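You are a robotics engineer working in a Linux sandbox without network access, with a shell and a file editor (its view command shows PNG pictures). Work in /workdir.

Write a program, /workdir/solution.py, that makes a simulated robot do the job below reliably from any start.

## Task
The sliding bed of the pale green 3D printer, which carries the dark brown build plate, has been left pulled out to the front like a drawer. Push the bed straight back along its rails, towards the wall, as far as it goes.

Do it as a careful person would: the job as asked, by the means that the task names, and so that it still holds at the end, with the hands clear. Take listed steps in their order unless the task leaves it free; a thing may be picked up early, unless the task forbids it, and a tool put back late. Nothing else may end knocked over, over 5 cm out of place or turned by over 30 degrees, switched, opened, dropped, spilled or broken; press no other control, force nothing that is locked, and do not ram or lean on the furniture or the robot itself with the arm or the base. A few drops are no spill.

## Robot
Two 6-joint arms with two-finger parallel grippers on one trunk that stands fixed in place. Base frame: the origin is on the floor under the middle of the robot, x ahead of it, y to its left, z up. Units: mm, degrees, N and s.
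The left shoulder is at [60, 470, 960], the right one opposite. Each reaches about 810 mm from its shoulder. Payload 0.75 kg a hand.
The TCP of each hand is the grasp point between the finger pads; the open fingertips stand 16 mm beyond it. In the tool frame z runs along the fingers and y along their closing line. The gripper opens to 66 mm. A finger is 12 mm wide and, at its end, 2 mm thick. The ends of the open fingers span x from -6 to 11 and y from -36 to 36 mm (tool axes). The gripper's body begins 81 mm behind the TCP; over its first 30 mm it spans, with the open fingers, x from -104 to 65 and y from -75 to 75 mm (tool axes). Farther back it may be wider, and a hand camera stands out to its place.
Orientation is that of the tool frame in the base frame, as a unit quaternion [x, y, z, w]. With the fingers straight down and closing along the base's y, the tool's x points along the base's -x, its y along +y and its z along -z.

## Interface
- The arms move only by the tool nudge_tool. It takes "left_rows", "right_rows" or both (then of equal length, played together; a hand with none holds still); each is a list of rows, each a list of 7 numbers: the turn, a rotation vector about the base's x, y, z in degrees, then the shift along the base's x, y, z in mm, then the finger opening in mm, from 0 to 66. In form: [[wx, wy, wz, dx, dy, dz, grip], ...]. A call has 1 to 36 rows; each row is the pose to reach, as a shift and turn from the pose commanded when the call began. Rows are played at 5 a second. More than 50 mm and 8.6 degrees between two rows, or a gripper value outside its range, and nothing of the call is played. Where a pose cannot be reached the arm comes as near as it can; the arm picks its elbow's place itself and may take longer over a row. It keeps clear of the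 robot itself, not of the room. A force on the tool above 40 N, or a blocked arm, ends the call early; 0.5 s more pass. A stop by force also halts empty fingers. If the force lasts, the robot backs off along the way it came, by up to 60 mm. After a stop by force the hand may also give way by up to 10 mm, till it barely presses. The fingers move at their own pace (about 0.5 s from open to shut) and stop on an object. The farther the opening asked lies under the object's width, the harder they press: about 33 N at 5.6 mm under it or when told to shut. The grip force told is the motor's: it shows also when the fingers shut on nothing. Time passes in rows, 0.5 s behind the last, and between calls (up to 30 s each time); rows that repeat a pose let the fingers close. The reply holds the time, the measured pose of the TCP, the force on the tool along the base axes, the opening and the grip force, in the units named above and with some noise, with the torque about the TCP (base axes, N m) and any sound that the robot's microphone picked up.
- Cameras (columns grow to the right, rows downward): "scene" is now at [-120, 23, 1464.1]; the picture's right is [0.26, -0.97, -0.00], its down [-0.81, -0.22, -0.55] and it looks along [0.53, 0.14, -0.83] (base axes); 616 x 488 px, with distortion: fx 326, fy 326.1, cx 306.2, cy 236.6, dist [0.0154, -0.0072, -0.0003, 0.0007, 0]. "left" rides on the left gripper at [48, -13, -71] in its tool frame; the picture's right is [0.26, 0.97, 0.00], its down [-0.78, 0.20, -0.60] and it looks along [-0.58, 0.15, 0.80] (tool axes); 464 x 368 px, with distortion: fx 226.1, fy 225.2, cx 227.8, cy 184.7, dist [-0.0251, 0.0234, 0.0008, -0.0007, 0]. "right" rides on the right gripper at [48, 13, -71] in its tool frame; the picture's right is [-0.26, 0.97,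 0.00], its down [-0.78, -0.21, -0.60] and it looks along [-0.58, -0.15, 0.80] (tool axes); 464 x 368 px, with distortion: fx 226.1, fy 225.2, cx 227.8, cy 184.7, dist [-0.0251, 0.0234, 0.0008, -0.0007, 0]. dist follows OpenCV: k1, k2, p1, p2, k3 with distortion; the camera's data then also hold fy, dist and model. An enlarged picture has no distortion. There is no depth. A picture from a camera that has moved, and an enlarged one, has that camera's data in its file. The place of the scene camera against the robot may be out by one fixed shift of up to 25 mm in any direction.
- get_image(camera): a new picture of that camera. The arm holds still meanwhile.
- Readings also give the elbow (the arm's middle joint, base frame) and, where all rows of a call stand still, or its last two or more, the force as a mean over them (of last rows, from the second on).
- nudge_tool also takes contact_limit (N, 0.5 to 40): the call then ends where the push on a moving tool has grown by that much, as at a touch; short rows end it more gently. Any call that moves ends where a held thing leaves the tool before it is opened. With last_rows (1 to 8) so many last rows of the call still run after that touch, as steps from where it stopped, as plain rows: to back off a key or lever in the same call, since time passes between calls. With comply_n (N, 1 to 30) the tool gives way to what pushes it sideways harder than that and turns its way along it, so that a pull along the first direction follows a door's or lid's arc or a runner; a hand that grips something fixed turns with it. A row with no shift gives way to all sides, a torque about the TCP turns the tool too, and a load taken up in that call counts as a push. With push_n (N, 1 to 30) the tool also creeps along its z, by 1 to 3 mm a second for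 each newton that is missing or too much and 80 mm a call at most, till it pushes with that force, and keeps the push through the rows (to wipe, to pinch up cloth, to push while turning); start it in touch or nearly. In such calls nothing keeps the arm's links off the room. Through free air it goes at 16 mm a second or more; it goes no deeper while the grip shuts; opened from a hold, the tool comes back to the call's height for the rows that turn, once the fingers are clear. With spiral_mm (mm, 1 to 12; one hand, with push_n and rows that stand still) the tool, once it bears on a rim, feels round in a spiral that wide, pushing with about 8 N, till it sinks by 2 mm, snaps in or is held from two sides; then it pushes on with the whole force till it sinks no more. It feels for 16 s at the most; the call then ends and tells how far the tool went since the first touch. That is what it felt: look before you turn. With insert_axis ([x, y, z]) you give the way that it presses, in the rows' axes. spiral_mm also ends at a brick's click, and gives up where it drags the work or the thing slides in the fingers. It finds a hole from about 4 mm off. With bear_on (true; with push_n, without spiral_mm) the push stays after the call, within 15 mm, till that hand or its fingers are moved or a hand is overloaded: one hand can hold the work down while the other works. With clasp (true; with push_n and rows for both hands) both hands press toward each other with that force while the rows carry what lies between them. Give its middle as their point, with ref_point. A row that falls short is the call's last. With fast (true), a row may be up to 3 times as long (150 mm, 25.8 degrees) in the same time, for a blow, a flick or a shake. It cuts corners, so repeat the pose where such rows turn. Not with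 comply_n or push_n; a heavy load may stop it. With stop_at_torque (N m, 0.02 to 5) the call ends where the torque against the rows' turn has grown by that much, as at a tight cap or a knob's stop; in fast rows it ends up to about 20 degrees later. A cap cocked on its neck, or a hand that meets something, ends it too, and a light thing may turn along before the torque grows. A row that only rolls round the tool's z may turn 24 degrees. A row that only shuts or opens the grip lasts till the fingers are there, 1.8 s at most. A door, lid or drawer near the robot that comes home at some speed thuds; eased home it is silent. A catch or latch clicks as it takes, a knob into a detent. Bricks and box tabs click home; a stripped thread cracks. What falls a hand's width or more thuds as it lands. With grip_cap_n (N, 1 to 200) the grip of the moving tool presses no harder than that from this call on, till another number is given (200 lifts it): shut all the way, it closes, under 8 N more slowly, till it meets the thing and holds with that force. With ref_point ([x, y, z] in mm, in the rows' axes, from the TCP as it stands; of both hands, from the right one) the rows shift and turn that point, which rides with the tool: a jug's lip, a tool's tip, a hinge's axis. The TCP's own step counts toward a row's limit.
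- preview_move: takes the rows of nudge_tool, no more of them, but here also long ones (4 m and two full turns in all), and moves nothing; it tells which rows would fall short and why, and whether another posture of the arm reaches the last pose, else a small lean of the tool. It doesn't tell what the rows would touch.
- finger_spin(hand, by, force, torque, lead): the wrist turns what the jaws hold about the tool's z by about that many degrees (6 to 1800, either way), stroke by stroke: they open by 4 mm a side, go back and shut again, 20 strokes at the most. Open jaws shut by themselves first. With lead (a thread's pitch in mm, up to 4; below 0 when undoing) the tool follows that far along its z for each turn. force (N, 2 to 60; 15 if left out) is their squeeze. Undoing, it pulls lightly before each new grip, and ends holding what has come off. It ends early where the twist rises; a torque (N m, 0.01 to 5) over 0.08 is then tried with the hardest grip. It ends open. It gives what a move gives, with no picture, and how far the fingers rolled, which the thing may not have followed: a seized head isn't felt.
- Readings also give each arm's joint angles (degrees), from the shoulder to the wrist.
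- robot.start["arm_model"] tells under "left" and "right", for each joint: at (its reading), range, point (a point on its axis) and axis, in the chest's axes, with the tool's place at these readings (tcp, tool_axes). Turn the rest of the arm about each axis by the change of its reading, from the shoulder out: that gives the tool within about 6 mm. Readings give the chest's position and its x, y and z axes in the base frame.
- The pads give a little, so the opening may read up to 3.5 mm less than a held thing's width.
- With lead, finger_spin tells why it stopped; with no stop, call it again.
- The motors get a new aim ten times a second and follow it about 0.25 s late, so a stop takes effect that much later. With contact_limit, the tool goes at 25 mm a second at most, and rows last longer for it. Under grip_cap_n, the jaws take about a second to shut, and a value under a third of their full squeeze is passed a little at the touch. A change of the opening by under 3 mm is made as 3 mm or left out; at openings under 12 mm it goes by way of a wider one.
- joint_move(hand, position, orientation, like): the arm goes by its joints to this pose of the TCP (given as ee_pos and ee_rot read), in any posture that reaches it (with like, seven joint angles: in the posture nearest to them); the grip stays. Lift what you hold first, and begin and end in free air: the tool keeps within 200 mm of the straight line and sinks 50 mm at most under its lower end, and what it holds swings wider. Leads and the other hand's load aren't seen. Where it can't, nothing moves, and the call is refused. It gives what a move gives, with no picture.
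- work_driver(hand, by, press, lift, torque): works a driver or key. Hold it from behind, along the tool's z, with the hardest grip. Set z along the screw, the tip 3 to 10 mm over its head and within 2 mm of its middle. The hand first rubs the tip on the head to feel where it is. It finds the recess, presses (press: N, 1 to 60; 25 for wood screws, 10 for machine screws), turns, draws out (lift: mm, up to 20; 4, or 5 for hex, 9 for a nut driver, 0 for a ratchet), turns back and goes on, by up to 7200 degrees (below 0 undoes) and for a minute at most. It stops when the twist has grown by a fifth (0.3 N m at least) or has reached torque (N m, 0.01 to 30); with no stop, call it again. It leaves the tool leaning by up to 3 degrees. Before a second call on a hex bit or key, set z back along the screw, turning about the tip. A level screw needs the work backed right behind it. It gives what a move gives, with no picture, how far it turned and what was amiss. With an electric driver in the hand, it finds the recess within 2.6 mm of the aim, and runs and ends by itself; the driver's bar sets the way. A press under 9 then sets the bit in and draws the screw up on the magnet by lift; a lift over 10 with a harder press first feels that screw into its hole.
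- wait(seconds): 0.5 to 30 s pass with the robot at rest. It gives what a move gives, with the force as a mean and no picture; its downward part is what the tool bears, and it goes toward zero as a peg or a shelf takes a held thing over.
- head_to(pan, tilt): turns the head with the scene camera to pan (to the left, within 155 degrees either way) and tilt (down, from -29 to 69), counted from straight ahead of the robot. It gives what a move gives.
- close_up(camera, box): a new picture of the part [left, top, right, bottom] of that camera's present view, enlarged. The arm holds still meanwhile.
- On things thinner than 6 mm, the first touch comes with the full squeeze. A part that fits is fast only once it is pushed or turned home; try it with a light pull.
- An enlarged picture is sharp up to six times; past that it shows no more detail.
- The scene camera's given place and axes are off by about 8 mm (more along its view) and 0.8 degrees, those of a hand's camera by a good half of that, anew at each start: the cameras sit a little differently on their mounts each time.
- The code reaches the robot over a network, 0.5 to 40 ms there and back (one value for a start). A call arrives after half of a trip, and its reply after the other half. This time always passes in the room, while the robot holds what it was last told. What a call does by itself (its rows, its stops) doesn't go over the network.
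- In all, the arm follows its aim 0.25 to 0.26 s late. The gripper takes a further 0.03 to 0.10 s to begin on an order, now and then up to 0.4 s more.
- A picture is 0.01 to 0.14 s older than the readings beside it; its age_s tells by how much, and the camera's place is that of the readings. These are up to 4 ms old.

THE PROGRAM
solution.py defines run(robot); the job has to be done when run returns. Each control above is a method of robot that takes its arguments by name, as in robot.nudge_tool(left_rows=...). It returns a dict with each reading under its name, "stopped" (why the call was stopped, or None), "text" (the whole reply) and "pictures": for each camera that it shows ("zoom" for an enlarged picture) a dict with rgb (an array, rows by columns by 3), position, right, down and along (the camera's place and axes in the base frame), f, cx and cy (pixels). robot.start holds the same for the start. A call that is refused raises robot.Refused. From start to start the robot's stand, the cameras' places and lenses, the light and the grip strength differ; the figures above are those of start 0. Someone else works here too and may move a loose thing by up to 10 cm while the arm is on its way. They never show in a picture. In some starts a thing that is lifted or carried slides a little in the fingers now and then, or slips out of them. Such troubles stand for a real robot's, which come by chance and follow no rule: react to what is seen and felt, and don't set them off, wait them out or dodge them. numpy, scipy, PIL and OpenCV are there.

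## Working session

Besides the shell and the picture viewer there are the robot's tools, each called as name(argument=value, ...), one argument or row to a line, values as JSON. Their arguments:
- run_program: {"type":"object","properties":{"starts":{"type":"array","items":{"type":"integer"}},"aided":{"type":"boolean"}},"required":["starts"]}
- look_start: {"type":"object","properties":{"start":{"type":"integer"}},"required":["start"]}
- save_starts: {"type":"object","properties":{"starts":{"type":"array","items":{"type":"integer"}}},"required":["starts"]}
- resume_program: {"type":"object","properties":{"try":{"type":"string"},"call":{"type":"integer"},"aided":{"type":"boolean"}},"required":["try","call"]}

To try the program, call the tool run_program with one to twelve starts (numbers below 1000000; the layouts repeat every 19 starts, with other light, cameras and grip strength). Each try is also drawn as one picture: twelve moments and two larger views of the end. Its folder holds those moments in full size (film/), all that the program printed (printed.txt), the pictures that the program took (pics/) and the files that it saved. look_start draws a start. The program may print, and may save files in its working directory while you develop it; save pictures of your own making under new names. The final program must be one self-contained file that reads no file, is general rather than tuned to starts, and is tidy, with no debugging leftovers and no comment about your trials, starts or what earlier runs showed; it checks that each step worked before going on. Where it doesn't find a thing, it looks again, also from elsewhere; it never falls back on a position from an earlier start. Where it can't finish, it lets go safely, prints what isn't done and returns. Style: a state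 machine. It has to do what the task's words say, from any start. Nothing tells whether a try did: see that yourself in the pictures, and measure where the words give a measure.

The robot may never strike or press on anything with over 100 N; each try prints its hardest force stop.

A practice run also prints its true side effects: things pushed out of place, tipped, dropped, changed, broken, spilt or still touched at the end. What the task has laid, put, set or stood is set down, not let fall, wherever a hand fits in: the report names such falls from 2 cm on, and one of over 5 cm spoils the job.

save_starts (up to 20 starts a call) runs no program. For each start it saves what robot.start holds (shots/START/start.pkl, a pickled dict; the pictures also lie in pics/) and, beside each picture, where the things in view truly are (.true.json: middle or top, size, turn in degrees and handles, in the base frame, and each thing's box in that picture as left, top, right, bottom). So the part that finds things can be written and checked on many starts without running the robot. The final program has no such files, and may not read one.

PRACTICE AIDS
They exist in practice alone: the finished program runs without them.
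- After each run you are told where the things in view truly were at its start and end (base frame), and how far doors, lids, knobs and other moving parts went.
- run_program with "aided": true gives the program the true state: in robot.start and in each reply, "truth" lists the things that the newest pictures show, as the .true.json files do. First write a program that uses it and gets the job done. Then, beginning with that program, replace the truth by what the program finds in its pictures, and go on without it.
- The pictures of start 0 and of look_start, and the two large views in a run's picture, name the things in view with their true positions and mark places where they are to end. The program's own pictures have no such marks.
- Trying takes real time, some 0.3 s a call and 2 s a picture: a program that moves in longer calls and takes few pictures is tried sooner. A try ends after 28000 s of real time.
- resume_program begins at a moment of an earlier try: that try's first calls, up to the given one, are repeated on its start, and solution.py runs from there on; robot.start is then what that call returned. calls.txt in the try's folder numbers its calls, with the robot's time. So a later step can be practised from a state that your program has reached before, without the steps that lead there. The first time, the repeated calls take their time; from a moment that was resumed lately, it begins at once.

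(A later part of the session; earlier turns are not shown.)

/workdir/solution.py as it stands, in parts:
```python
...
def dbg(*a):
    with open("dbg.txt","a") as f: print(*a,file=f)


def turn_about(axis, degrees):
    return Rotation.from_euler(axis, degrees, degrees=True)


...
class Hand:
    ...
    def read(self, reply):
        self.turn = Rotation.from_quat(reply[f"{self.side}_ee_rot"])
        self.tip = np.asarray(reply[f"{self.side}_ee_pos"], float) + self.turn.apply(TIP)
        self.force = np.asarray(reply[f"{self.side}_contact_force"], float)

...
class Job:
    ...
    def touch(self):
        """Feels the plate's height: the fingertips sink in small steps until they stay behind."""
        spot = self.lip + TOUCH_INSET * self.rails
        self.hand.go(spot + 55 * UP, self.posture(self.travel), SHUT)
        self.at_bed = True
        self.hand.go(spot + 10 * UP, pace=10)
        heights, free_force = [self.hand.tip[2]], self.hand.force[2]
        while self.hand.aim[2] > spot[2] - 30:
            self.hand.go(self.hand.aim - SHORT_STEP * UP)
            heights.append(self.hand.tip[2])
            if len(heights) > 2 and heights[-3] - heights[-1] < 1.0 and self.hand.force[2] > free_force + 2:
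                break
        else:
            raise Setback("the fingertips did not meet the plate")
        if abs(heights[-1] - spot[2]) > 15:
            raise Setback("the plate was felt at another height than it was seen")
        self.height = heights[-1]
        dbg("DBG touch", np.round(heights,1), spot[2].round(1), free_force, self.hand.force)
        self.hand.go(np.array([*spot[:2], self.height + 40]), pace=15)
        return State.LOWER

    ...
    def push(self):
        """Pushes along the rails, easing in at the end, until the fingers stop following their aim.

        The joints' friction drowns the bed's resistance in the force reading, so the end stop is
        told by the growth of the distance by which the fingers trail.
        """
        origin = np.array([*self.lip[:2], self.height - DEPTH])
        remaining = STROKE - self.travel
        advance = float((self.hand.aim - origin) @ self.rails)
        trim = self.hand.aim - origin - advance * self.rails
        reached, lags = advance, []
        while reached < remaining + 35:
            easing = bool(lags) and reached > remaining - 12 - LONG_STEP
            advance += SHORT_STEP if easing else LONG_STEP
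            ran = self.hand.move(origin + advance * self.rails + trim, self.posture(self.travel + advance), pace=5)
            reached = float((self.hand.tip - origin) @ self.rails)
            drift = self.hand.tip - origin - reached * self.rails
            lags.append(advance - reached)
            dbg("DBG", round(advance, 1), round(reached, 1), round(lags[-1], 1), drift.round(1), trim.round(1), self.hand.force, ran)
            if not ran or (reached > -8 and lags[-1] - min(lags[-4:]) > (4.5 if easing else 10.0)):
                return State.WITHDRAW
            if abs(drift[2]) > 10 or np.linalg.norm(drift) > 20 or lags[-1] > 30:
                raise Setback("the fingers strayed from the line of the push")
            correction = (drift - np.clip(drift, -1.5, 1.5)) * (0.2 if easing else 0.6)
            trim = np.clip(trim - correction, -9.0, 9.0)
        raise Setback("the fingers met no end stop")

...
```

run_program(
  starts=[4,7,8,9,10,11],
)

```text
start 4: the program ran to its end; ended at 59 s after 53 calls; force stops 0; side effects: none; picture: runs/009_start4/film.png
truly, at the start (base frame, mm): printer bed middle [365.0, 56.0, 836.0], slid to -50.0 (shut -50.0, open 160.0); textured build plate middle [358.0, 55.0, 845.0], turned -90.0 degrees; printer heat key middle [250.0, -142.0, 845.0], slid to -0.0 (shut 0.0, open 2.0); printer park key middle [250.0, -162.0, 845.0], slid to -0.0 (shut 0.0, open 2.0); printer model key middle [250.0, -122.0, 845.0], slid to -0.0 (shut 0.0, open 2.0); printer print key middle [250.0, -102.0, 845.0], slid to -0.0 (shut 0.0, open 2.0); dryer tube middle [387.0, -229.0, 1184.0]; filament offcut middle [250.0, -76.0, 819.0], turned -85.0 degrees; filament spool middle [385.0, -316.0, 951.0],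 turned -90.0 degrees; print head middle [508.0, 1.0, 1120.0], slid to -0.0 (shut -180.0, open 75.0); printer gantry middle [549.0, 45.0, 1085.0], slid to 200.0 (shut 0.0, open 210.0); left feeder spindle middle [440.0, -281.0, 1184.0], turned to -0.0 degrees (shut 0.0, open 360.0); outer left roller middle [446.0, -264.0, 860.0], turned to -0.6 degrees (shut 0.0, open 360.0); printer power switch middle [420.0, -97.0, 794.0], turned to 14.0 degrees (shut -14.0, open 14.0); purge curl middle [480.0, 238.0, 782.0], turned -162.0 degrees; filament spool middle [493.0, -316.0, 951.0], turned -90.0 degrees
truly, at the end (base frame, mm): printer bed middle [575.0, 56.0, 836.0], slid to 160.0 (shut -50.0, open 160.0); printer park key middle [250.0, -162.0, 845.0], slid to -0.0 (shut 0.0, open 2.0); printer heat key middle [250.0, -142.0, 845.0], slid to -0.0 (shut 0.0, open 2.0); filament spool middle [385.0, -316.0, 951.0], turned -90.0 degrees; dryer tube middle [387.0, -229.0, 1184.0]; dryer door middle [331.0, -442.0, 958.0], turned to 0.0 degrees (shut 0.0, open 92.0); printer model key middle [250.0, -122.0, 845.0], slid to -0.0 (shut 0.0, open 2.0); printer print key middle [250.0, -102.0, 845.0], slid to -0.0 (shut 0.0, open 2.0); left unload key middle [352.0, -312.0, 1299.0], slid to -0.0 (shut 0.0, open 2.0); left feeder spindle middle [440.0, -281.0, 1184.0], turned to -0.0 degrees (shut 0.0, open 360.0); dryer run key middle [323.0, -365.0, 816.0], slid to -0.0 (shut 0.0, open 2.0); dryer plus key middle [323.0, -387.0, 816.0], slid to -0.0 (shut 0.0, open 2.0); right unload key middle [352.0, -383.0, 1299.0], slid to -0.0 (shut 0.0, open 2.0); left feed key middle [352.0, -312.0, 1325.0], slid to -0.0 (shut 0.0, open 2.0); dryer minus key middle [323.0, -409.0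, 816.0], slid to -0.0 (shut 0.0, open 2.0); dryer tube middle [384.0, -488.0, 1169.0]
truly, parts that move: printer bed slides from -50 (shut) to 160 (open) mm: -50 at the start, -50 to 160 on the way, 160 at the end; printer heat key slides from 0 (shut) to 2 (open) mm: -0 at the start, -0 to -0 on the way, -0 at the end; printer park key slides from 0 (shut) to 2 (open) mm: -0 at the start, -0 to -0 on the way, -0 at the end; printer model key slides from 0 (shut) to 2 (open) mm: -0 at the start, -0 to -0 on the way, -0 at the end; printer print key slides from 0 (shut) to 2 (open) mm: -0 at the start, -0 to -0 on the way, -0 at the end; print head slides from -180 (shut) to 75 (open) mm: -0 at the start, -0 to -0 on the way, -0 at the end; printer gantry slides from 0 (shut) to 210 (open) mm: 200 at the start, 200 to 200 on the way, 200 at the end; left feeder spindle turns from 0 (shut) to 360 (open) degrees: -0 at the start, -0 to -0 on the way, -0 at the end
Done: the bed went 210 mm back to its end stop, and the hands are clear.

start 7: the program ran to its end; ended at 63 s after 56 calls; force stops 0; side effects: none; picture: runs/009_start7/film.png
truly, at the start (base frame, mm): printer bed middle [365.0, 56.0, 836.0], slid to -50.0 (shut -50.0, open 160.0); dryer tube middle [400.0, -221.0, 1185.0]; filament spool middle [385.0, -316.0, 951.0], turned -90.0 degrees; printer park key middle [250.0, -163.0, 845.0], slid to -0.0 (shut 0.0, open 2.0); printer heat key middle [250.0, -143.0, 845.0], slid to -0.0 (shut 0.0, open 2.0); printer model key middle [250.0, -123.0, 845.0], slid to -0.0 (shut 0.0, open 2.0); printer print key middle [250.0, -103.0, 845.0], slid to -0.0 (shut 0.0, open 2.0); dryer tube middle [494.0, -251.0, 1195.0]; textured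 build plate middle [358.0, 55.0, 845.0], turned -90.0 degrees; outer left roller middle [446.0, -264.0, 860.0], turned to -0.6 degrees (shut 0.0, open 360.0); feed tube middle [428.0, -160.0, 1287.0]; print head middle [508.0, 1.0, 1119.0], slid to -0.0 (shut -180.0, open 75.0); filament feeder middle [437.0, -342.0, 1222.0], turned -95.0 degrees; dryer door middle [331.0, -443.0, 958.0], turned to 0.0 degrees (shut 0.0, open 92.0); right feeder spindle middle [430.0, -407.0, 1184.0], turned to -0.0 degrees (shut 0.0, open 360.0); printer gantry middle [549.0, 45.0, 1085.0], slid to 200.0 (shut 0.0, open 210.0)
truly, at the end (base frame, mm): printer bed middle [575.0, 56.0, 836.0], slid to 160.0 (shut -50.0, open 160.0); printer park key middle [250.0, -163.0, 845.0], slid to -0.0 (shut 0.0, open 2.0); printer heat key middle [250.0, -143.0, 845.0], slid to -0.0 (shut 0.0, open 2.0); dryer tube middle [388.0, -221.0, 1183.0]; printer model key middle [250.0, -123.0, 845.0], slid to -0.0 (shut 0.0, open 2.0); filament spool middle [385.0, -316.0, 951.0], turned -90.0 degrees; dryer door middle [331.0, -443.0, 958.0], turned to 0.0 degrees (shut 0.0, open 92.0); printer print key middle [250.0, -103.0, 845.0], slid to -0.0 (shut 0.0, open 2.0); left unload key middle [351.0, -298.0, 1299.0], slid to -0.0 (shut 0.0, open 2.0); right unload key middle [344.0, -369.0, 1299.0], slid to -0.0 (shut 0.0, open 2.0); dryer run key middle [323.0, -365.0, 816.0], slid to -0.0 (shut 0.0, open 2.0); left feeder spindle middle [441.0, -276.0, 1184.0], turned to -0.0 degrees (shut 0.0, open 360.0); left feed key middle [351.0, -298.0, 1325.0], slid to -0.0 (shut 0.0, open 2.0); dryer plus key middle [323.0, -387.0, 816.0], slid to -0.0 (shut 0.0, open 2.0); dryer minus key middle [323.0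, -409.0, 816.0], slid to -0.0 (shut 0.0, open 2.0); right feed key middle [344.0, -369.0, 1325.0], slid to -0.0 (shut 0.0, open 2.0)
truly, parts that move: printer bed slides from -50 (shut) to 160 (open) mm: -50 at the start, -50 to 160 on the way, 160 at the end; printer park key slides from 0 (shut) to 2 (open) mm: -0 at the start, -0 to -0 on the way, -0 at the end; printer heat key slides from 0 (shut) to 2 (open) mm: -0 at the start, -0 to -0 on the way, -0 at the end; printer model key slides from 0 (shut) to 2 (open) mm: -0 at the start, -0 to -0 on the way, -0 at the end; printer print key slides from 0 (shut) to 2 (open) mm: -0 at the start, -0 to -0 on the way, -0 at the end; outer left roller turns from 0 (shut) to 360 (open) degrees: -0.6 at the start, -0.6 to -0.6 on the way, -0.6 at the end; print head slides from -180 (shut) to 75 (open) mm: -0 at the start, -0 to -0 on the way, -0 at the end; dryer door turns from 0 (shut) to 92 (open) degrees: 0 at the start, 0 to 0 on the way, 0 at the end
Done: the bed went 210 mm back to its end stop, and the hands are clear.

start 8: the program ran to its end; ended at 69 s after 66 calls; force stops 0; side effects: none; picture: runs/009_start8/film.png
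truly, at the start (base frame, mm): printer bed middle [415.0, 106.0, 836.0], slid to -50.0 (shut -50.0, open 160.0); printer park key middle [300.0, -112.0, 845.0], slid to -0.0 (shut 0.0, open 2.0); printer heat key middle [300.0, -92.0, 845.0], slid to -0.0 (shut 0.0, open 2.0); filament spool middle [435.0, -266.0, 951.0], turned -90.0 degrees; printer model key middle [300.0, -72.0, 845.0], slid to -0.0 (shut 0.0, open 2.0); printer print key middle [300.0, -52.0, 845.0], slid to -0.0 (shut 0.0, open 2.0); textured build plate middle [408.0, 105.0, 845.0], turned -90.0 degrees; filament offcut middle [300.0, -26.0, 819.0], turned -85.0 degrees; dryer tube middle [437.0, -179.0, 1184.0]; outer left roller middle [496.0, -214.0, 860.0], turned to -0.6 degrees (shut 0.0, open 360.0); dryer run key middle [373.0, -315.0, 816.0], slid to -0.0 (shut 0.0, open 2.0); dryer door middle [381.0, -392.0, 958.0], turned to 0.0 degrees (shut 0.0, open 92.0); filament spool middle [543.0, -266.0, 951.0], turned -90.0 degrees; print head middle [558.0, 51.0, 1120.0], slid to -0.0 (shut -180.0, open 75.0); dryer plus key middle [373.0, -337.0, 816.0], slid to -0.0 (shut 0.0, open 2.0); left feeder spindle middle [490.0, -231.0, 1184.0], turned to -0.0 degrees (shut 0.0, open 360.0)
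truly, at the end (base frame, mm): printer bed middle [625.0, 106.0, 836.0], slid to 160.0 (shut -50.0, open 160.0); dryer door middle [381.0, -392.0, 958.0], turned to 0.0 degrees (shut 0.0, open 92.0); printer park key middle [300.0, -112.0, 845.0], slid to -0.0 (shut 0.0, open 2.0); printer heat key middle [300.0, -92.0, 845.0], slid to -0.0 (shut 0.0, open 2.0); filament spool middle [435.0, -266.0, 951.0], turned -90.0 degrees; printer model key middle [300.0, -72.0, 845.0], slid to -0.0 (shut 0.0, open 2.0); dryer tube middle [437.0, -179.0, 1184.0]; printer print key middle [300.0, -52.0, 845.0], slid to -0.0 (shut 0.0, open 2.0); left unload key middle [402.0, -262.0, 1299.0], slid to -0.0 (shut 0.0, open 2.0); dryer run key middle [373.0, -315.0, 816.0], slid to -0.0 (shut 0.0, open 2.0); dryer plus key middle [373.0, -337.0, 816.0], slid to -0.0 (shut 0.0, open 2.0); right unload key middle [402.0, -333.0, 1299.0], slid to -0.0 (shut 0.0, open 2.0); dryer minus key middle [373.0, -359.0, 816.0], slid to -0.0 (shut 0.0, open 2.0); dryer tube middle [434.0, -438.0, 1169.0]; left feed key middle [402.0, -262.0, 1325.0], slid to -0.0 (shut 0.0, open 2.0); dryer stop key middle [373.0, -381.0, 816.0], slid to -0.0 (shut 0.0, open 2.0)
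truly, parts that move: printer bed slides from -50 (shut) to 160 (open) mm: -50 at the start, -50 to 160 on the way, 160 at the end; printer park key slides from 0 (shut) to 2 (open) mm: -0 at the start, -0 to -0 on the way, -0 at the end; printer heat key slides from 0 (shut) to 2 (open) mm: -0 at the start, -0 to -0 on the way, -0 at the end; printer model key slides from 0 (shut) to 2 (open) mm: -0 at the start, -0 to -0 on the way, -0 at the end; printer print key slides from 0 (shut) to 2 (open) mm: -0 at the start, -0 to -0 on the way, -0 at the end; outer left roller turns from 0 (shut) to 360 (open) degrees: -0.6 at the start, -0.6 to -0.6 on the way, -0.6 at the end; dryer run key slides from 0 (shut) to 2 (open) mm: -0 at the start, -0 to -0 on the way, -0 at the end; dryer door turns from 0 (shut) to 92 (open) degrees: 0 at the start, 0 to 0 on the way, 0 at the end
Done: the bed went 211 mm back to its end stop, and the hands are clear.

start 9: the program ran to its end; ended at 69 s after 64 calls; force stops 0; side effects: none; picture: runs/009_start9/film.png
truly, at the start (base frame, mm): printer bed middle [365.0, 56.0, 836.0], slid to -50.0 (shut -50.0, open 160.0); dryer tube middle [393.0, -210.0, 1186.0]; filament spool middle [385.0, -316.0, 951.0], turned -90.0 degrees; textured build plate middle [358.0, 55.0, 845.0], turned -90.0 degrees; printer park key middle [250.0, -162.0, 845.0], slid to -0.0 (shut 0.0, open 2.0); printer heat key middle [250.0, -142.0, 845.0], slid to -0.0 (shut 0.0, open 2.0); printer model key middle [250.0, -122.0, 845.0], slid to -0.0 (shut 0.0, open 2.0); print head middle [508.0, 1.0, 1119.0], slid to -0.0 (shut -180.0, open 75.0); printer gantry middle [549.0, 45.0, 1085.0], slid to 200.0 (shut 0.0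, open 210.0); dryer tube middle [495.0, -242.0, 1196.0]; feed tube middle [425.0, -147.0, 1283.0]; left unload key middle [352.0, -283.0, 1302.0], slid to -0.0 (shut 0.0, open 2.0); outer left roller middle [446.0, -264.0, 860.0], turned to -0.6 degrees (shut 0.0, open 360.0); filament feeder middle [440.0, -329.0, 1230.0], turned -92.0 degrees; feed tube middle [434.0, -64.0, 1289.0]; left feed key middle [352.0, -281.0, 1328.0], slid to -0.0 (shut 0.0, open 2.0)
truly, at the end (base frame, mm): printer bed middle [575.0, 56.0, 836.0], slid to 160.0 (shut -50.0, open 160.0); printer park key middle [250.0, -162.0, 845.0], slid to -0.0 (shut 0.0, open 2.0); printer heat key middle [250.0, -142.0, 845.0], slid to -0.0 (shut 0.0, open 2.0); filament spool middle [385.0, -316.0, 951.0], turned -90.0 degrees; dryer tube middle [389.0, -219.0, 1183.0]; printer model key middle [250.0, -122.0, 845.0], slid to -0.0 (shut 0.0, open 2.0); dryer door middle [331.0, -442.0, 958.0], turned to 0.0 degrees (shut 0.0, open 92.0); printer print key middle [250.0, -102.0, 845.0], slid to -0.0 (shut 0.0, open 2.0); left unload key middle [352.0, -294.0, 1299.0], slid to -0.0 (shut 0.0, open 2.0); right unload key middle [343.0, -364.0, 1299.0], slid to -0.0 (shut 0.0, open 2.0); dryer run key middle [323.0, -365.0, 816.0], slid to -0.0 (shut 0.0, open 2.0); left feeder spindle middle [443.0, -275.0, 1184.0], turned to 0.0 degrees (shut 0.0, open 360.0); dryer plus key middle [323.0, -387.0, 816.0], slid to -0.0 (shut 0.0, open 2.0); left feed key middle [352.0, -294.0, 1325.0], slid to -0.0 (shut 0.0, open 2.0); right feed key middle [343.0, -364.0, 1325.0], slid to -0.0 (shut 0.0, open 2.0); dryer tube middle [381.0, -483.0, 1170.0]
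truly, parts that move: printer bed slides from -50 (shut) to 160 (open) mm: -50 at the start, -50 to 160 on the way, 160 at the end; printer park key slides from 0 (shut) to 2 (open) mm: -0 at the start, -0 to -0 on the way, -0 at the end; printer heat key slides from 0 (shut) to 2 (open) mm: -0 at the start, -0 to -0 on the way, -0 at the end; printer model key slides from 0 (shut) to 2 (open) mm: -0 at the start, -0 to -0 on the way, -0 at the end; print head slides from -180 (shut) to 75 (open) mm: -0 at the start, -0 to -0 on the way, -0 at the end; printer gantry slides from 0 (shut) to 210 (open) mm: 200 at the start, 199.9 to 200 on the way, 199.9 at the end; left unload key slides from 0 (shut) to 2 (open) mm: -0 at the start, -0 to -0 on the way, -0 at the end; outer left roller turns from 0 (shut) to 360 (open) degrees: -0.6 at the start, -0.6 to -0.6 on the way, -0.6 at the end
Done: the bed went 210 mm back to its end stop, and the hands are clear.

start 10: the program ran to its end; ended at 66 s after 62 calls; force stops 0; side effects: none; picture: runs/009_start10/film.png
truly, at the start (base frame, mm): printer bed middle [415.0, 106.0, 836.0], slid to -50.0 (shut -50.0, open 160.0); printer park key middle [300.0, -112.0, 845.0], slid to -0.0 (shut 0.0, open 2.0); printer heat key middle [300.0, -92.0, 845.0], slid to -0.0 (shut 0.0, open 2.0); printer model key middle [300.0, -72.0, 845.0], slid to -0.0 (shut 0.0, open 2.0); printer print key middle [300.0, -52.0, 845.0], slid to -0.0 (shut 0.0, open 2.0); filament spool middle [435.0, -266.0, 951.0], turned -90.0 degrees; textured build plate middle [408.0, 105.0, 845.0], turned -90.0 degrees; filament offcut middle [300.0, -26.0, 819.0], turned -85.0 degrees; dryer tube middle [437.0,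 -179.0, 1184.0]; outer left roller middle [496.0, -214.0, 860.0], turned to -0.6 degrees (shut 0.0, open 360.0); printer power switch middle [470.0, -47.0, 794.0], turned to 14.0 degrees (shut -14.0, open 14.0); small zip bag middle [457.0, -111.0, 765.0], turned -90.0 degrees; print head middle [558.0, 51.0, 1120.0], slid to -0.0 (shut -180.0, open 75.0); left feeder spindle middle [490.0, -231.0, 1184.0], turned to -0.0 degrees (shut 0.0, open 360.0); dryer run key middle [373.0, -315.0, 816.0], slid to -0.0 (shut 0.0, open 2.0); printer gantry middle [599.0, 95.0, 1085.0], slid to 200.0 (shut 0.0, open 210.0)
truly, at the end (base frame, mm): printer bed middle [625.0, 106.0, 836.0], slid to 160.0 (shut -50.0, open 160.0); dryer door middle [381.0, -392.0, 958.0], turned to 0.0 degrees (shut 0.0, open 92.0); printer park key middle [300.0, -112.0, 845.0], slid to -0.0 (shut 0.0, open 2.0); filament spool middle [435.0, -266.0, 951.0], turned -90.0 degrees; printer heat key middle [300.0, -92.0, 845.0], slid to -0.0 (shut 0.0, open 2.0); dryer tube middle [437.0, -179.0, 1184.0]; printer model key middle [300.0, -72.0, 845.0], slid to -0.0 (shut 0.0, open 2.0); printer print key middle [300.0, -52.0, 845.0], slid to -0.0 (shut 0.0, open 2.0); left unload key middle [402.0, -261.0, 1299.0], slid to -0.0 (shut 0.0, open 2.0); dryer run key middle [373.0, -315.0, 816.0], slid to -0.0 (shut 0.0, open 2.0); right unload key middle [402.0, -332.0, 1299.0], slid to -0.0 (shut 0.0, open 2.0); dryer plus key middle [373.0, -337.0, 816.0], slid to -0.0 (shut 0.0, open 2.0); dryer tube middle [434.0, -438.0, 1169.0]; dryer minus key middle [373.0, -359.0, 816.0], slid to -0.0 (shut 0.0, open 2.0); left feed key middle [402.0, -261.0, 1325.0], slid to -0.0 (shut 0.0, open 2.0);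 dryer stop key middle [373.0, -381.0, 816.0], slid to -0.0 (shut 0.0, open 2.0)
truly, parts that move: printer bed slides from -50 (shut) to 160 (open) mm: -50 at the start, -50 to 160 on the way, 160 at the end; printer park key slides from 0 (shut) to 2 (open) mm: -0 at the start, -0 to -0 on the way, -0 at the end; printer heat key slides from 0 (shut) to 2 (open) mm: -0 at the start, -0 to -0 on the way, -0 at the end; printer model key slides from 0 (shut) to 2 (open) mm: -0 at the start, -0 to -0 on the way, -0 at the end; printer print key slides from 0 (shut) to 2 (open) mm: -0 at the start, -0 to -0 on the way, -0 at the end; outer left roller turns from 0 (shut) to 360 (open) degrees: -0.6 at the start, -0.6 to -0.6 on the way, -0.6 at the end; printer power switch turns from -14 (shut) to 14 (open) degrees: 14 at the start, 14 to 14 on the way, 14 at the end; print head slides from -180 (shut) to 75 (open) mm: -0 at the start, -0 to -0 on the way, -0 at the end
Done: the bed went 212 mm back to its end stop, and the hands are clear.

start 11: the program ran to its end; ended at 66 s after 59 calls; force stops 0; side effects: none; picture: runs/009_start11/film.png
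truly, at the start (base frame, mm): printer bed middle [365.0, 56.0, 836.0], slid to -50.0 (shut -50.0, open 160.0); printer heat key middle [250.0, -143.0, 845.0], slid to -0.0 (shut 0.0, open 2.0); printer model key middle [250.0, -123.0, 845.0], slid to -0.0 (shut 0.0, open 2.0); printer park key middle [250.0, -163.0, 845.0], slid to -0.0 (shut 0.0, open 2.0); printer print key middle [250.0, -103.0, 845.0], slid to -0.0 (shut 0.0, open 2.0); textured build plate middle [358.0, 55.0, 845.0], turned -90.0 degrees; filament offcut middle [250.0, -76.0, 819.0], turned -85.0 degrees; print head middle [508.0, 1.0, 1120.0], slid to -0.0 (shut -180.0, open 75.0); printer gantry middle [549.0, 45.0, 1085.0], slid to 200.0 (shut 0.0, open 210.0); filament spool middle [385.0, -316.0, 951.0], turned -90.0 degrees; dryer tube middle [386.0, -229.0, 1184.0]; printer power switch middle [420.0, -98.0, 794.0], turned to 14.0 degrees (shut -14.0, open 14.0); outer left roller middle [446.0, -264.0, 860.0], turned to -0.6 degrees (shut 0.0, open 360.0); small zip bag middle [407.0, -161.0, 765.0], turned -90.0 degrees; filament snippet middle [219.0, 12.0, 761.0], turned -125.0 degrees; left feeder spindle middle [440.0, -281.0, 1184.0], turned to -0.0 degrees (shut 0.0, open 360.0)
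truly, at the end (base frame, mm): printer bed middle [575.0, 56.0, 836.0], slid to 160.0 (shut -50.0, open 160.0); printer park key middle [250.0, -163.0, 845.0], slid to -0.0 (shut 0.0, open 2.0); printer heat key middle [250.0, -143.0, 845.0], slid to -0.0 (shut 0.0, open 2.0); dryer tube middle [386.0, -229.0, 1184.0]; printer model key middle [250.0, -123.0, 845.0], slid to -0.0 (shut 0.0, open 2.0); filament spool middle [385.0, -316.0, 951.0], turned -90.0 degrees; dryer door middle [331.0, -443.0, 958.0], turned to 0.0 degrees (shut 0.0, open 92.0); printer print key middle [250.0, -103.0, 845.0], slid to -0.0 (shut 0.0, open 2.0); left unload key middle [352.0, -312.0, 1299.0], slid to -0.0 (shut 0.0, open 2.0); left feeder spindle middle [440.0, -281.0, 1184.0], turned to -0.0 degrees (shut 0.0, open 360.0); dryer run key middle [323.0, -365.0, 816.0], slid to -0.0 (shut 0.0, open 2.0); left feed key middle [352.0, -312.0, 1325.0], slid to -0.0 (shut 0.0, open 2.0); dryer plus key middle [323.0, -387.0, 816.0], slid to -0.0 (shut 0.0, open 2.0); dryer minus key middle [323.0, -409.0, 816.0], slid to -0.0 (shut 0.0, open 2.0); dryer tube middle [383.0, -488.0, 1169.0]; filament feeder middle [441.0, -347.0, 1222.0], turned -90.0 degrees
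truly, parts that move: printer bed slides from -50 (shut) to 160 (open) mm: -50 at the start, -50 to 160 on the way, 160 at the end; printer heat key slides from 0 (shut) to 2 (open) mm: -0 at the start, -0 to -0 on the way, -0 at the end; printer model key slides from 0 (shut) to 2 (open) mm: -0 at the start, -0 to -0 on the way, -0 at the end; printer park key slides from 0 (shut) to 2 (open) mm: -0 at the start, -0 to -0 on the way, -0 at the end; printer print key slides from 0 (shut) to 2 (open) mm: -0 at the start, -0 to -0 on the way, -0 at the end; print head slides from -180 (shut) to 75 (open) mm: -0 at the start, -0 to -0 on the way, -0 at the end; printer gantry slides from 0 (shut) to 210 (open) mm: 200 at the start, 200 to 200 on the way, 200 at the end; printer power switch turns from -14 (shut) to 14 (open) degrees: 14 at the start, 14 to 14 on the way, 14 at the end
Done: the bed went 211 mm back to its end stop, and the hands are clear.
```

View /workdir/runs/009_start9/film.png

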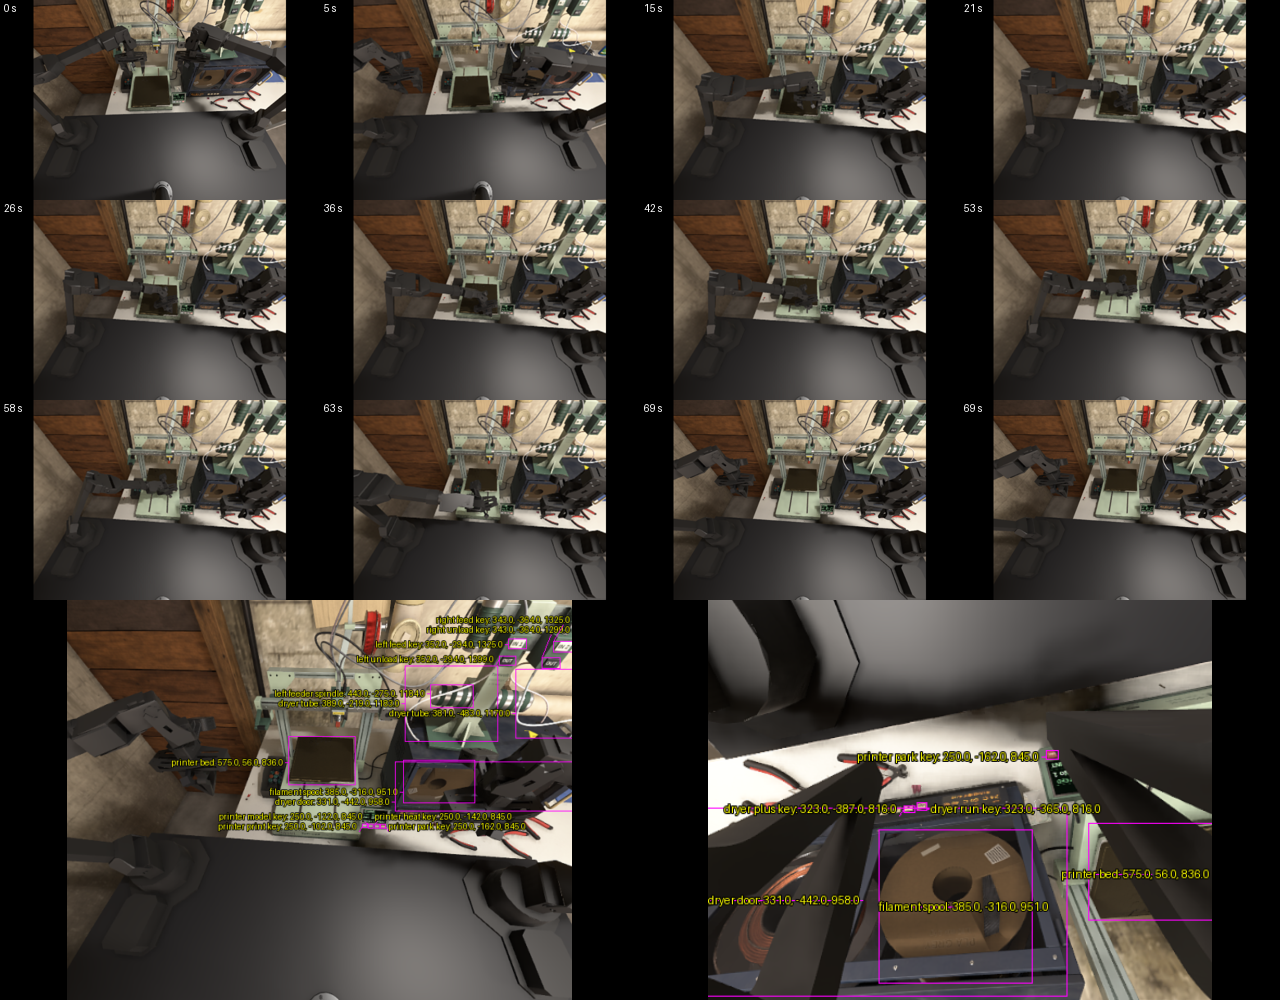

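```bash
cd /workdir && for s in 4 7 8 9 10 11; do echo == $s; f=$(find runs/009_start$s -name dbg.txt); head -8 $f | cut -c1-130; echo ...; tail -6 $f | cut -c1-130; done
```

```text
== 4
DBG sight [233.  -21.6 830.7] 0.79 [1.1 2.8 2.3]
DBG sight [233.4 -21.7 831.6] 0.74 [1.3 2.8 2.7]
DBG touch [848.1 845.6 845.5 845.3] 831.2 5.0 [ 1.6 -2.4 10.9]
DBG lower [0.4 0.8 5.6] [ 1.8 -3.1  5.7]
DBG -8.0 -15.8 7.8 [-0.1  4.1  0.5] [ 0.  0. -2.] [-10.9  16.1   1.8] True
DBG 7.0 -0.5 7.5 [-0.   2.4  1.1] [ 0.  -1.6 -2. ] [-12.1  18.1   4.5] True
DBG 22.0 12.9 9.1 [-0.   1.9  0.3] [ 0.  -2.1 -2. ] [-10.6  17.9   4.1] True
DBG 37.0 29.0 8.0 [-0.   1.5 -0.8] [ 0.  -2.3 -2. ] [-10.6  14.9   2.5] True
...
DBG 209.5 197.9 11.6 [ 0.  -0.6 -3.1] [ 0.  -2.5  4.9] [-15.9  17.7  -1.5] True
DBG 212.0 200.1 11.9 [ 0.  -0.6 -3. ] [ 0.  -2.5  5.3] [-15.7  17.1  -1.3] True
DBG 214.5 203.4 11.1 [ 0.  -0.6 -3.2] [ 0.  -2.5  5.5] [-16.7  18.8  -1.7] True
DBG 217.0 206.3 10.7 [ 0.  -0.7 -3.3] [ 0.  -2.5  5.9] [-16.7  20.2  -2.1] True
DBG 219.5 206.3 13.2 [ 0.  -0.8 -3.3] [ 0.  -2.5  6.2] [-20.   21.7   0. ] True
DBG 222.0 206.3 15.7 [ 0.  -1.2 -3.4] [ 0.  -2.5  6.6] [-22.2  24.   -0.4] True
== 7
DBG sight [231.1 -23.3 838.5] 0.77 [0.6 1.6 2.9]
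DBG sight [232.8 -26.  840.5] 0.79 [0.9 1.9 3.5]
DBG touch [856.3 854.2 851.7 848.8 846.6 846.4 846.3] 839.5 6.4 [ 2.4 -2.5 10.9]
DBG lower [0.2 1.2 5.1] [ 3.3 -3.8  6.5]
DBG -8.0 -16.0 8.0 [0.1 4.9 0.5] [ 0.  0. -2.] [-12.   18.6   2.7] True
DBG 7.0 -0.4 7.4 [0.  2.6 1.3] [ 0.  -2.1 -2. ] [-12.4  18.9   4.2] True
DBG 22.0 13.2 8.8 [0.  2.5 0.4] [ 0.  -2.7 -2. ] [-10.3  19.1   5.8] True
DBG 37.0 28.2 8.8 [0.  1.5 0. ] [ 0.  -3.3 -2. ] [-10.7  19.1   5.6] True
...
DBG 209.5 198.3 11.2 [-0.  -0.8 -3. ] [ 0.  -3.4  5.2] [-16.9  20.9  -0.3] True
DBG 212.0 201.2 10.8 [-0.  -0.4 -3. ] [ 0.  -3.4  5.5] [-16.7  20.2  -0.5] True
DBG 214.5 202.9 11.6 [-0.  -0.7 -2.9] [ 0.  -3.4  5.8] [-17.2  20.5  -1.5] True
DBG 217.0 205.1 11.9 [-0.  -0.7 -2.9] [ 0.  -3.4  6.1] [-18.3  21.8  -1.3] True
DBG 219.5 205.5 14.0 [-0.  -2.  -3.3] [ 0.  -3.4  6.4] [-21.4  23.1   0.2] True
DBG 222.0 205.4 16.6 [-0.  -2.2 -3.3] [ 0.  -3.3  6.8] [-20.3  19.4   1. ] True
== 8
DBG sight [264.5  18.8 850.4] 0.8 [-1.6  1.8 -0.5]
DBG sight [266.1  17.5 852.4] 0.78 [-1.1  2.2  0.2]
DBG touch [866.3 863.5 861.6 859.  856.  853.5 851.4 848.2 847.4 847.3 847. ] 851.4 5.7 [-0.2  1.1 11.1]
DBG lower [0.9 1.1 5. ] [ 2.6 -2.1  5.1]
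DBG -8.0 -11.6 3.6 [ 0.   4.2 -0.5] [ 0. -0. -2.] [-8.6 11.6  0.7] True
DBG 7.0 0.6 6.4 [ 0.   2.3 -0.3] [ 0.  -1.6 -2. ] [-10.3  13.7   2.6] True
DBG 22.0 13.8 8.2 [ 0.   2.2 -0.8] [ 0.  -2.1 -2. ] [-12.3  14.8   5.5] True
DBG 37.0 28.2 8.8 [ 0.   2.  -1.3] [ 0.  -2.5 -2. ] [-9.5 10.7  3.3] True
...
DBG 224.5 211.8 12.7 [-0.  -1.8 -1.7] [ 0.  -1.2  5.3] [-17.   13.7  -1.3] True
DBG 227.0 214.6 12.4 [-0.  -1.9 -1.7] [ 0.  -1.1  5.3] [-16.1  14.   -0.8] True
DBG 229.5 217.4 12.1 [-0.  -1.8 -1.6] [ 0.  -1.   5.4] [-18.   14.8  -2. ] True
DBG 232.0 219.1 12.9 [-0.  -2.  -1.9] [ 0.  -1.   5.4] [-18.1  14.7   1.2] True
DBG 234.5 219.6 14.9 [-0.  -2.5 -2.3] [ 0.  -0.9  5.5] [-24.3  19.2   2.5] True
DBG 237.0 219.6 17.4 [-0.  -3.3 -2.7] [ 0.  -0.7  5.7] [-26.9  22.3   2.7] True
== 9
DBG sight [223.4 -35.3 847.4] 0.87 [ 2.4 -2.5 -1.9]
DBG sight [223.  -34.3 847.8] 0.83 [ 2.3 -2.6 -2.3]
DBG touch [864.3 861.1 859.  856.2 853.6 851.5 848.7 846.6 843.8 842.3 839.6 838.2
 838.1 838. ] 847.6 6.2 [ 0.6  0.7 11.9]
DBG lower [0.8 1.9 5.1] [ 2.1 -3.2  6.1]
DBG -8.0 -12.2 4.2 [-0.   4.5  0.2] [ 0.  0. -2.] [-7.5 14.5  1.7] True
DBG 7.0 -0.7 7.7 [-0.   2.5  1.1] [ 0.  -1.8 -2. ] [-11.2  17.5   3.3] True
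DBG 22.0 11.9 10.1 [-0.   2.1  0.5] [ 0.  -2.4 -2. ] [-9.8 16.2  5.6] True
...
DBG 212.0 201.1 10.9 [ 0.  -1.5 -0.6] [ 0.   0.3 -2. ] [-12.6  13.6   2.8] True
DBG 214.5 203.6 10.9 [ 0.  -1.7 -0.6] [ 0.   0.3 -2. ] [-12.3  14.5   3.9] True
DBG 217.0 206.1 10.9 [ 0.  -1.5 -0.6] [ 0.   0.3 -2. ] [-13.8  15.6   3.4] True
DBG 219.5 208.7 10.8 [ 0.  -1.7 -1. ] [ 0.   0.3 -2. ] [-13.8  15.6   2.9] True
DBG 222.0 209.2 12.8 [ 0.  -1.8 -1.2] [ 0.   0.3 -2. ] [-17.1  19.4   5.1] True
DBG 224.5 209.1 15.4 [ 0.  -2.6 -1.5] [ 0.   0.4 -2. ] [-20.2  20.6   5.2] True
== 10
DBG sight [262.9   9.6 846.9] 0.79 [-3.6  2.4  0.4]
DBG sight [263.7   8.6 849.3] 0.73 [-3.2  3.   1. ]
DBG touch [866.  862.2 858.6 857.5 855.6 854.6 854.4 854.4] 848.1 6.6 [-0.2  0.6 13.3]
DBG lower [0.6 1.  4.5] [ 1.5 -2.9  5.6]
DBG -8.0 -10.8 2.8 [-0.1  4.6 -0.1] [-0. -0. -2.] [-9.6 13.2  2.7] True
DBG 7.0 1.1 5.9 [-0.   2.  -0.4] [-0.  -1.9 -2. ] [-12.8  15.2   1.6] True
DBG 22.0 12.0 10.0 [-0.  2. -1.] [-0.  -2.2 -2. ] [-12.   14.8   3.7] True
DBG 37.0 26.4 10.6 [-0.   2.  -1.5] [-0.  -2.5 -2. ] [-12.9  15.8   3.4] True
...
DBG 222.0 212.6 9.4 [ 0.  -2.9  3.5] [-0.  -2.4  7.7] [-17.1  16.5   0.5] True
DBG 224.5 214.8 9.7 [ 0.  -2.8  3.4] [-0.  -2.1  7.3] [-16.3  15.3   2.5] True
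DBG 227.0 217.1 9.9 [ 0.  -2.9  3.5] [-0.  -1.8  6.9] [-16.4  15.1   1.2] True
DBG 229.5 217.8 11.7 [ 0.  -3.   3.3] [-0.  -1.6  6.5] [-19.9  17.4   2.3] True
DBG 232.0 218.0 14.0 [ 0.1 -4.4  2.8] [-0.  -1.3  6.1] [-24.8  21.8   5.5] True
DBG 234.5 217.9 16.6 [ 0.1 -4.9  2.5] [-0.  -0.7  5.9] [-25.1  21.6   4.1] True
== 11
DBG sight [221.1 -29.2 840.2] 0.78 [ 0.4 -1.4 -2.3]
DBG sight [222.3 -29.  840.9] 0.73 [ 0.4 -1.3 -2.5]
DBG touch [859.1 856.4 854.8 851.1 849.1 847.  844.8 843.7 843.5 843.5] 840.5 6.7 [ 2.1 -1.8 11.2]
DBG lower [-0.   0.7  5.9] [ 1.5 -2.6  5.6]
DBG -8.0 -10.1 2.1 [0.  3.6 0.7] [ 0.  0. -2.] [-7.3 14.6  1.8] True
DBG 7.0 -1.6 8.6 [0.  3.1 1.7] [ 0.  -1.3 -2. ] [-11.   17.9   2.9] True
DBG 22.0 10.9 11.1 [0.  3.1 1.6] [ 0.  -2.2 -2.1] [-10.4  15.1   4.2] True
DBG 37.0 27.1 9.9 [0.  2.8 1.1] [ 0.  -3.2 -2.2] [-10.7  17.3   4.4] True
...
DBG 209.5 199.5 10.0 [-0.  -1.4 -0.1] [ 0.  -1.6 -2.2] [-12.4  14.2   2.8] True
DBG 212.0 200.8 11.2 [-0.  -1.3 -0.2] [ 0.  -1.6 -2.2] [-13.8  13.6   4.2] True
DBG 214.5 205.4 9.1 [-0.  -1.1 -0.2] [ 0.  -1.6 -2.2] [-13.4  16.5   2.1] True
DBG 217.0 208.4 8.6 [-0.  -1.3 -0.3] [ 0.  -1.6 -2.2] [-14.   16.5   3.8] True
DBG 219.5 208.6 10.9 [-0.  -1.9 -0.8] [ 0.  -1.6 -2.2] [-16.1  18.6   4. ] True
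DBG 222.0 208.7 13.3 [-0.  -2.9 -1.5] [ 0.  -1.6 -2.2] [-19.4  21.3   3.8] True
```

```bash
cd /workdir && python - <<'E'
s=open('solution.py').read()
s=s.replace('''            dbg("DBG", round(advance, 1)''','''            if len(lags) % 3 == 1 and not easing or (easing and len(lags) % 4 == 0):
                keep(self, "push", reached, drift)
            dbg("DBG", round(advance, 1)''')
s=s.replace('''        self.height = heights[-1]
''','''        self.height = heights[-1]
        keep(self, "touch", 0, 0)
''')
s=s.replace('def turn_about(','''KEPT = []
def keep(job, tag, reached, drift):
    import pickle
    pic = job.robot.get_image(camera="left")["pictures"]["left"]
    KEPT.append(dict(tag=tag, reached=reached, drift=drift, pic=dict(pic), tip=job.hand.tip, turn=job.hand.turn.as_quat(), lip=job.lip, height=job.height))
    pickle.dump(KEPT, open("kept.pkl", "wb"))


def turn_about(''',1)
open('solution.py','w').write(s)
E
cp solution.py v1_keep.py
```

```text
(no output)
```

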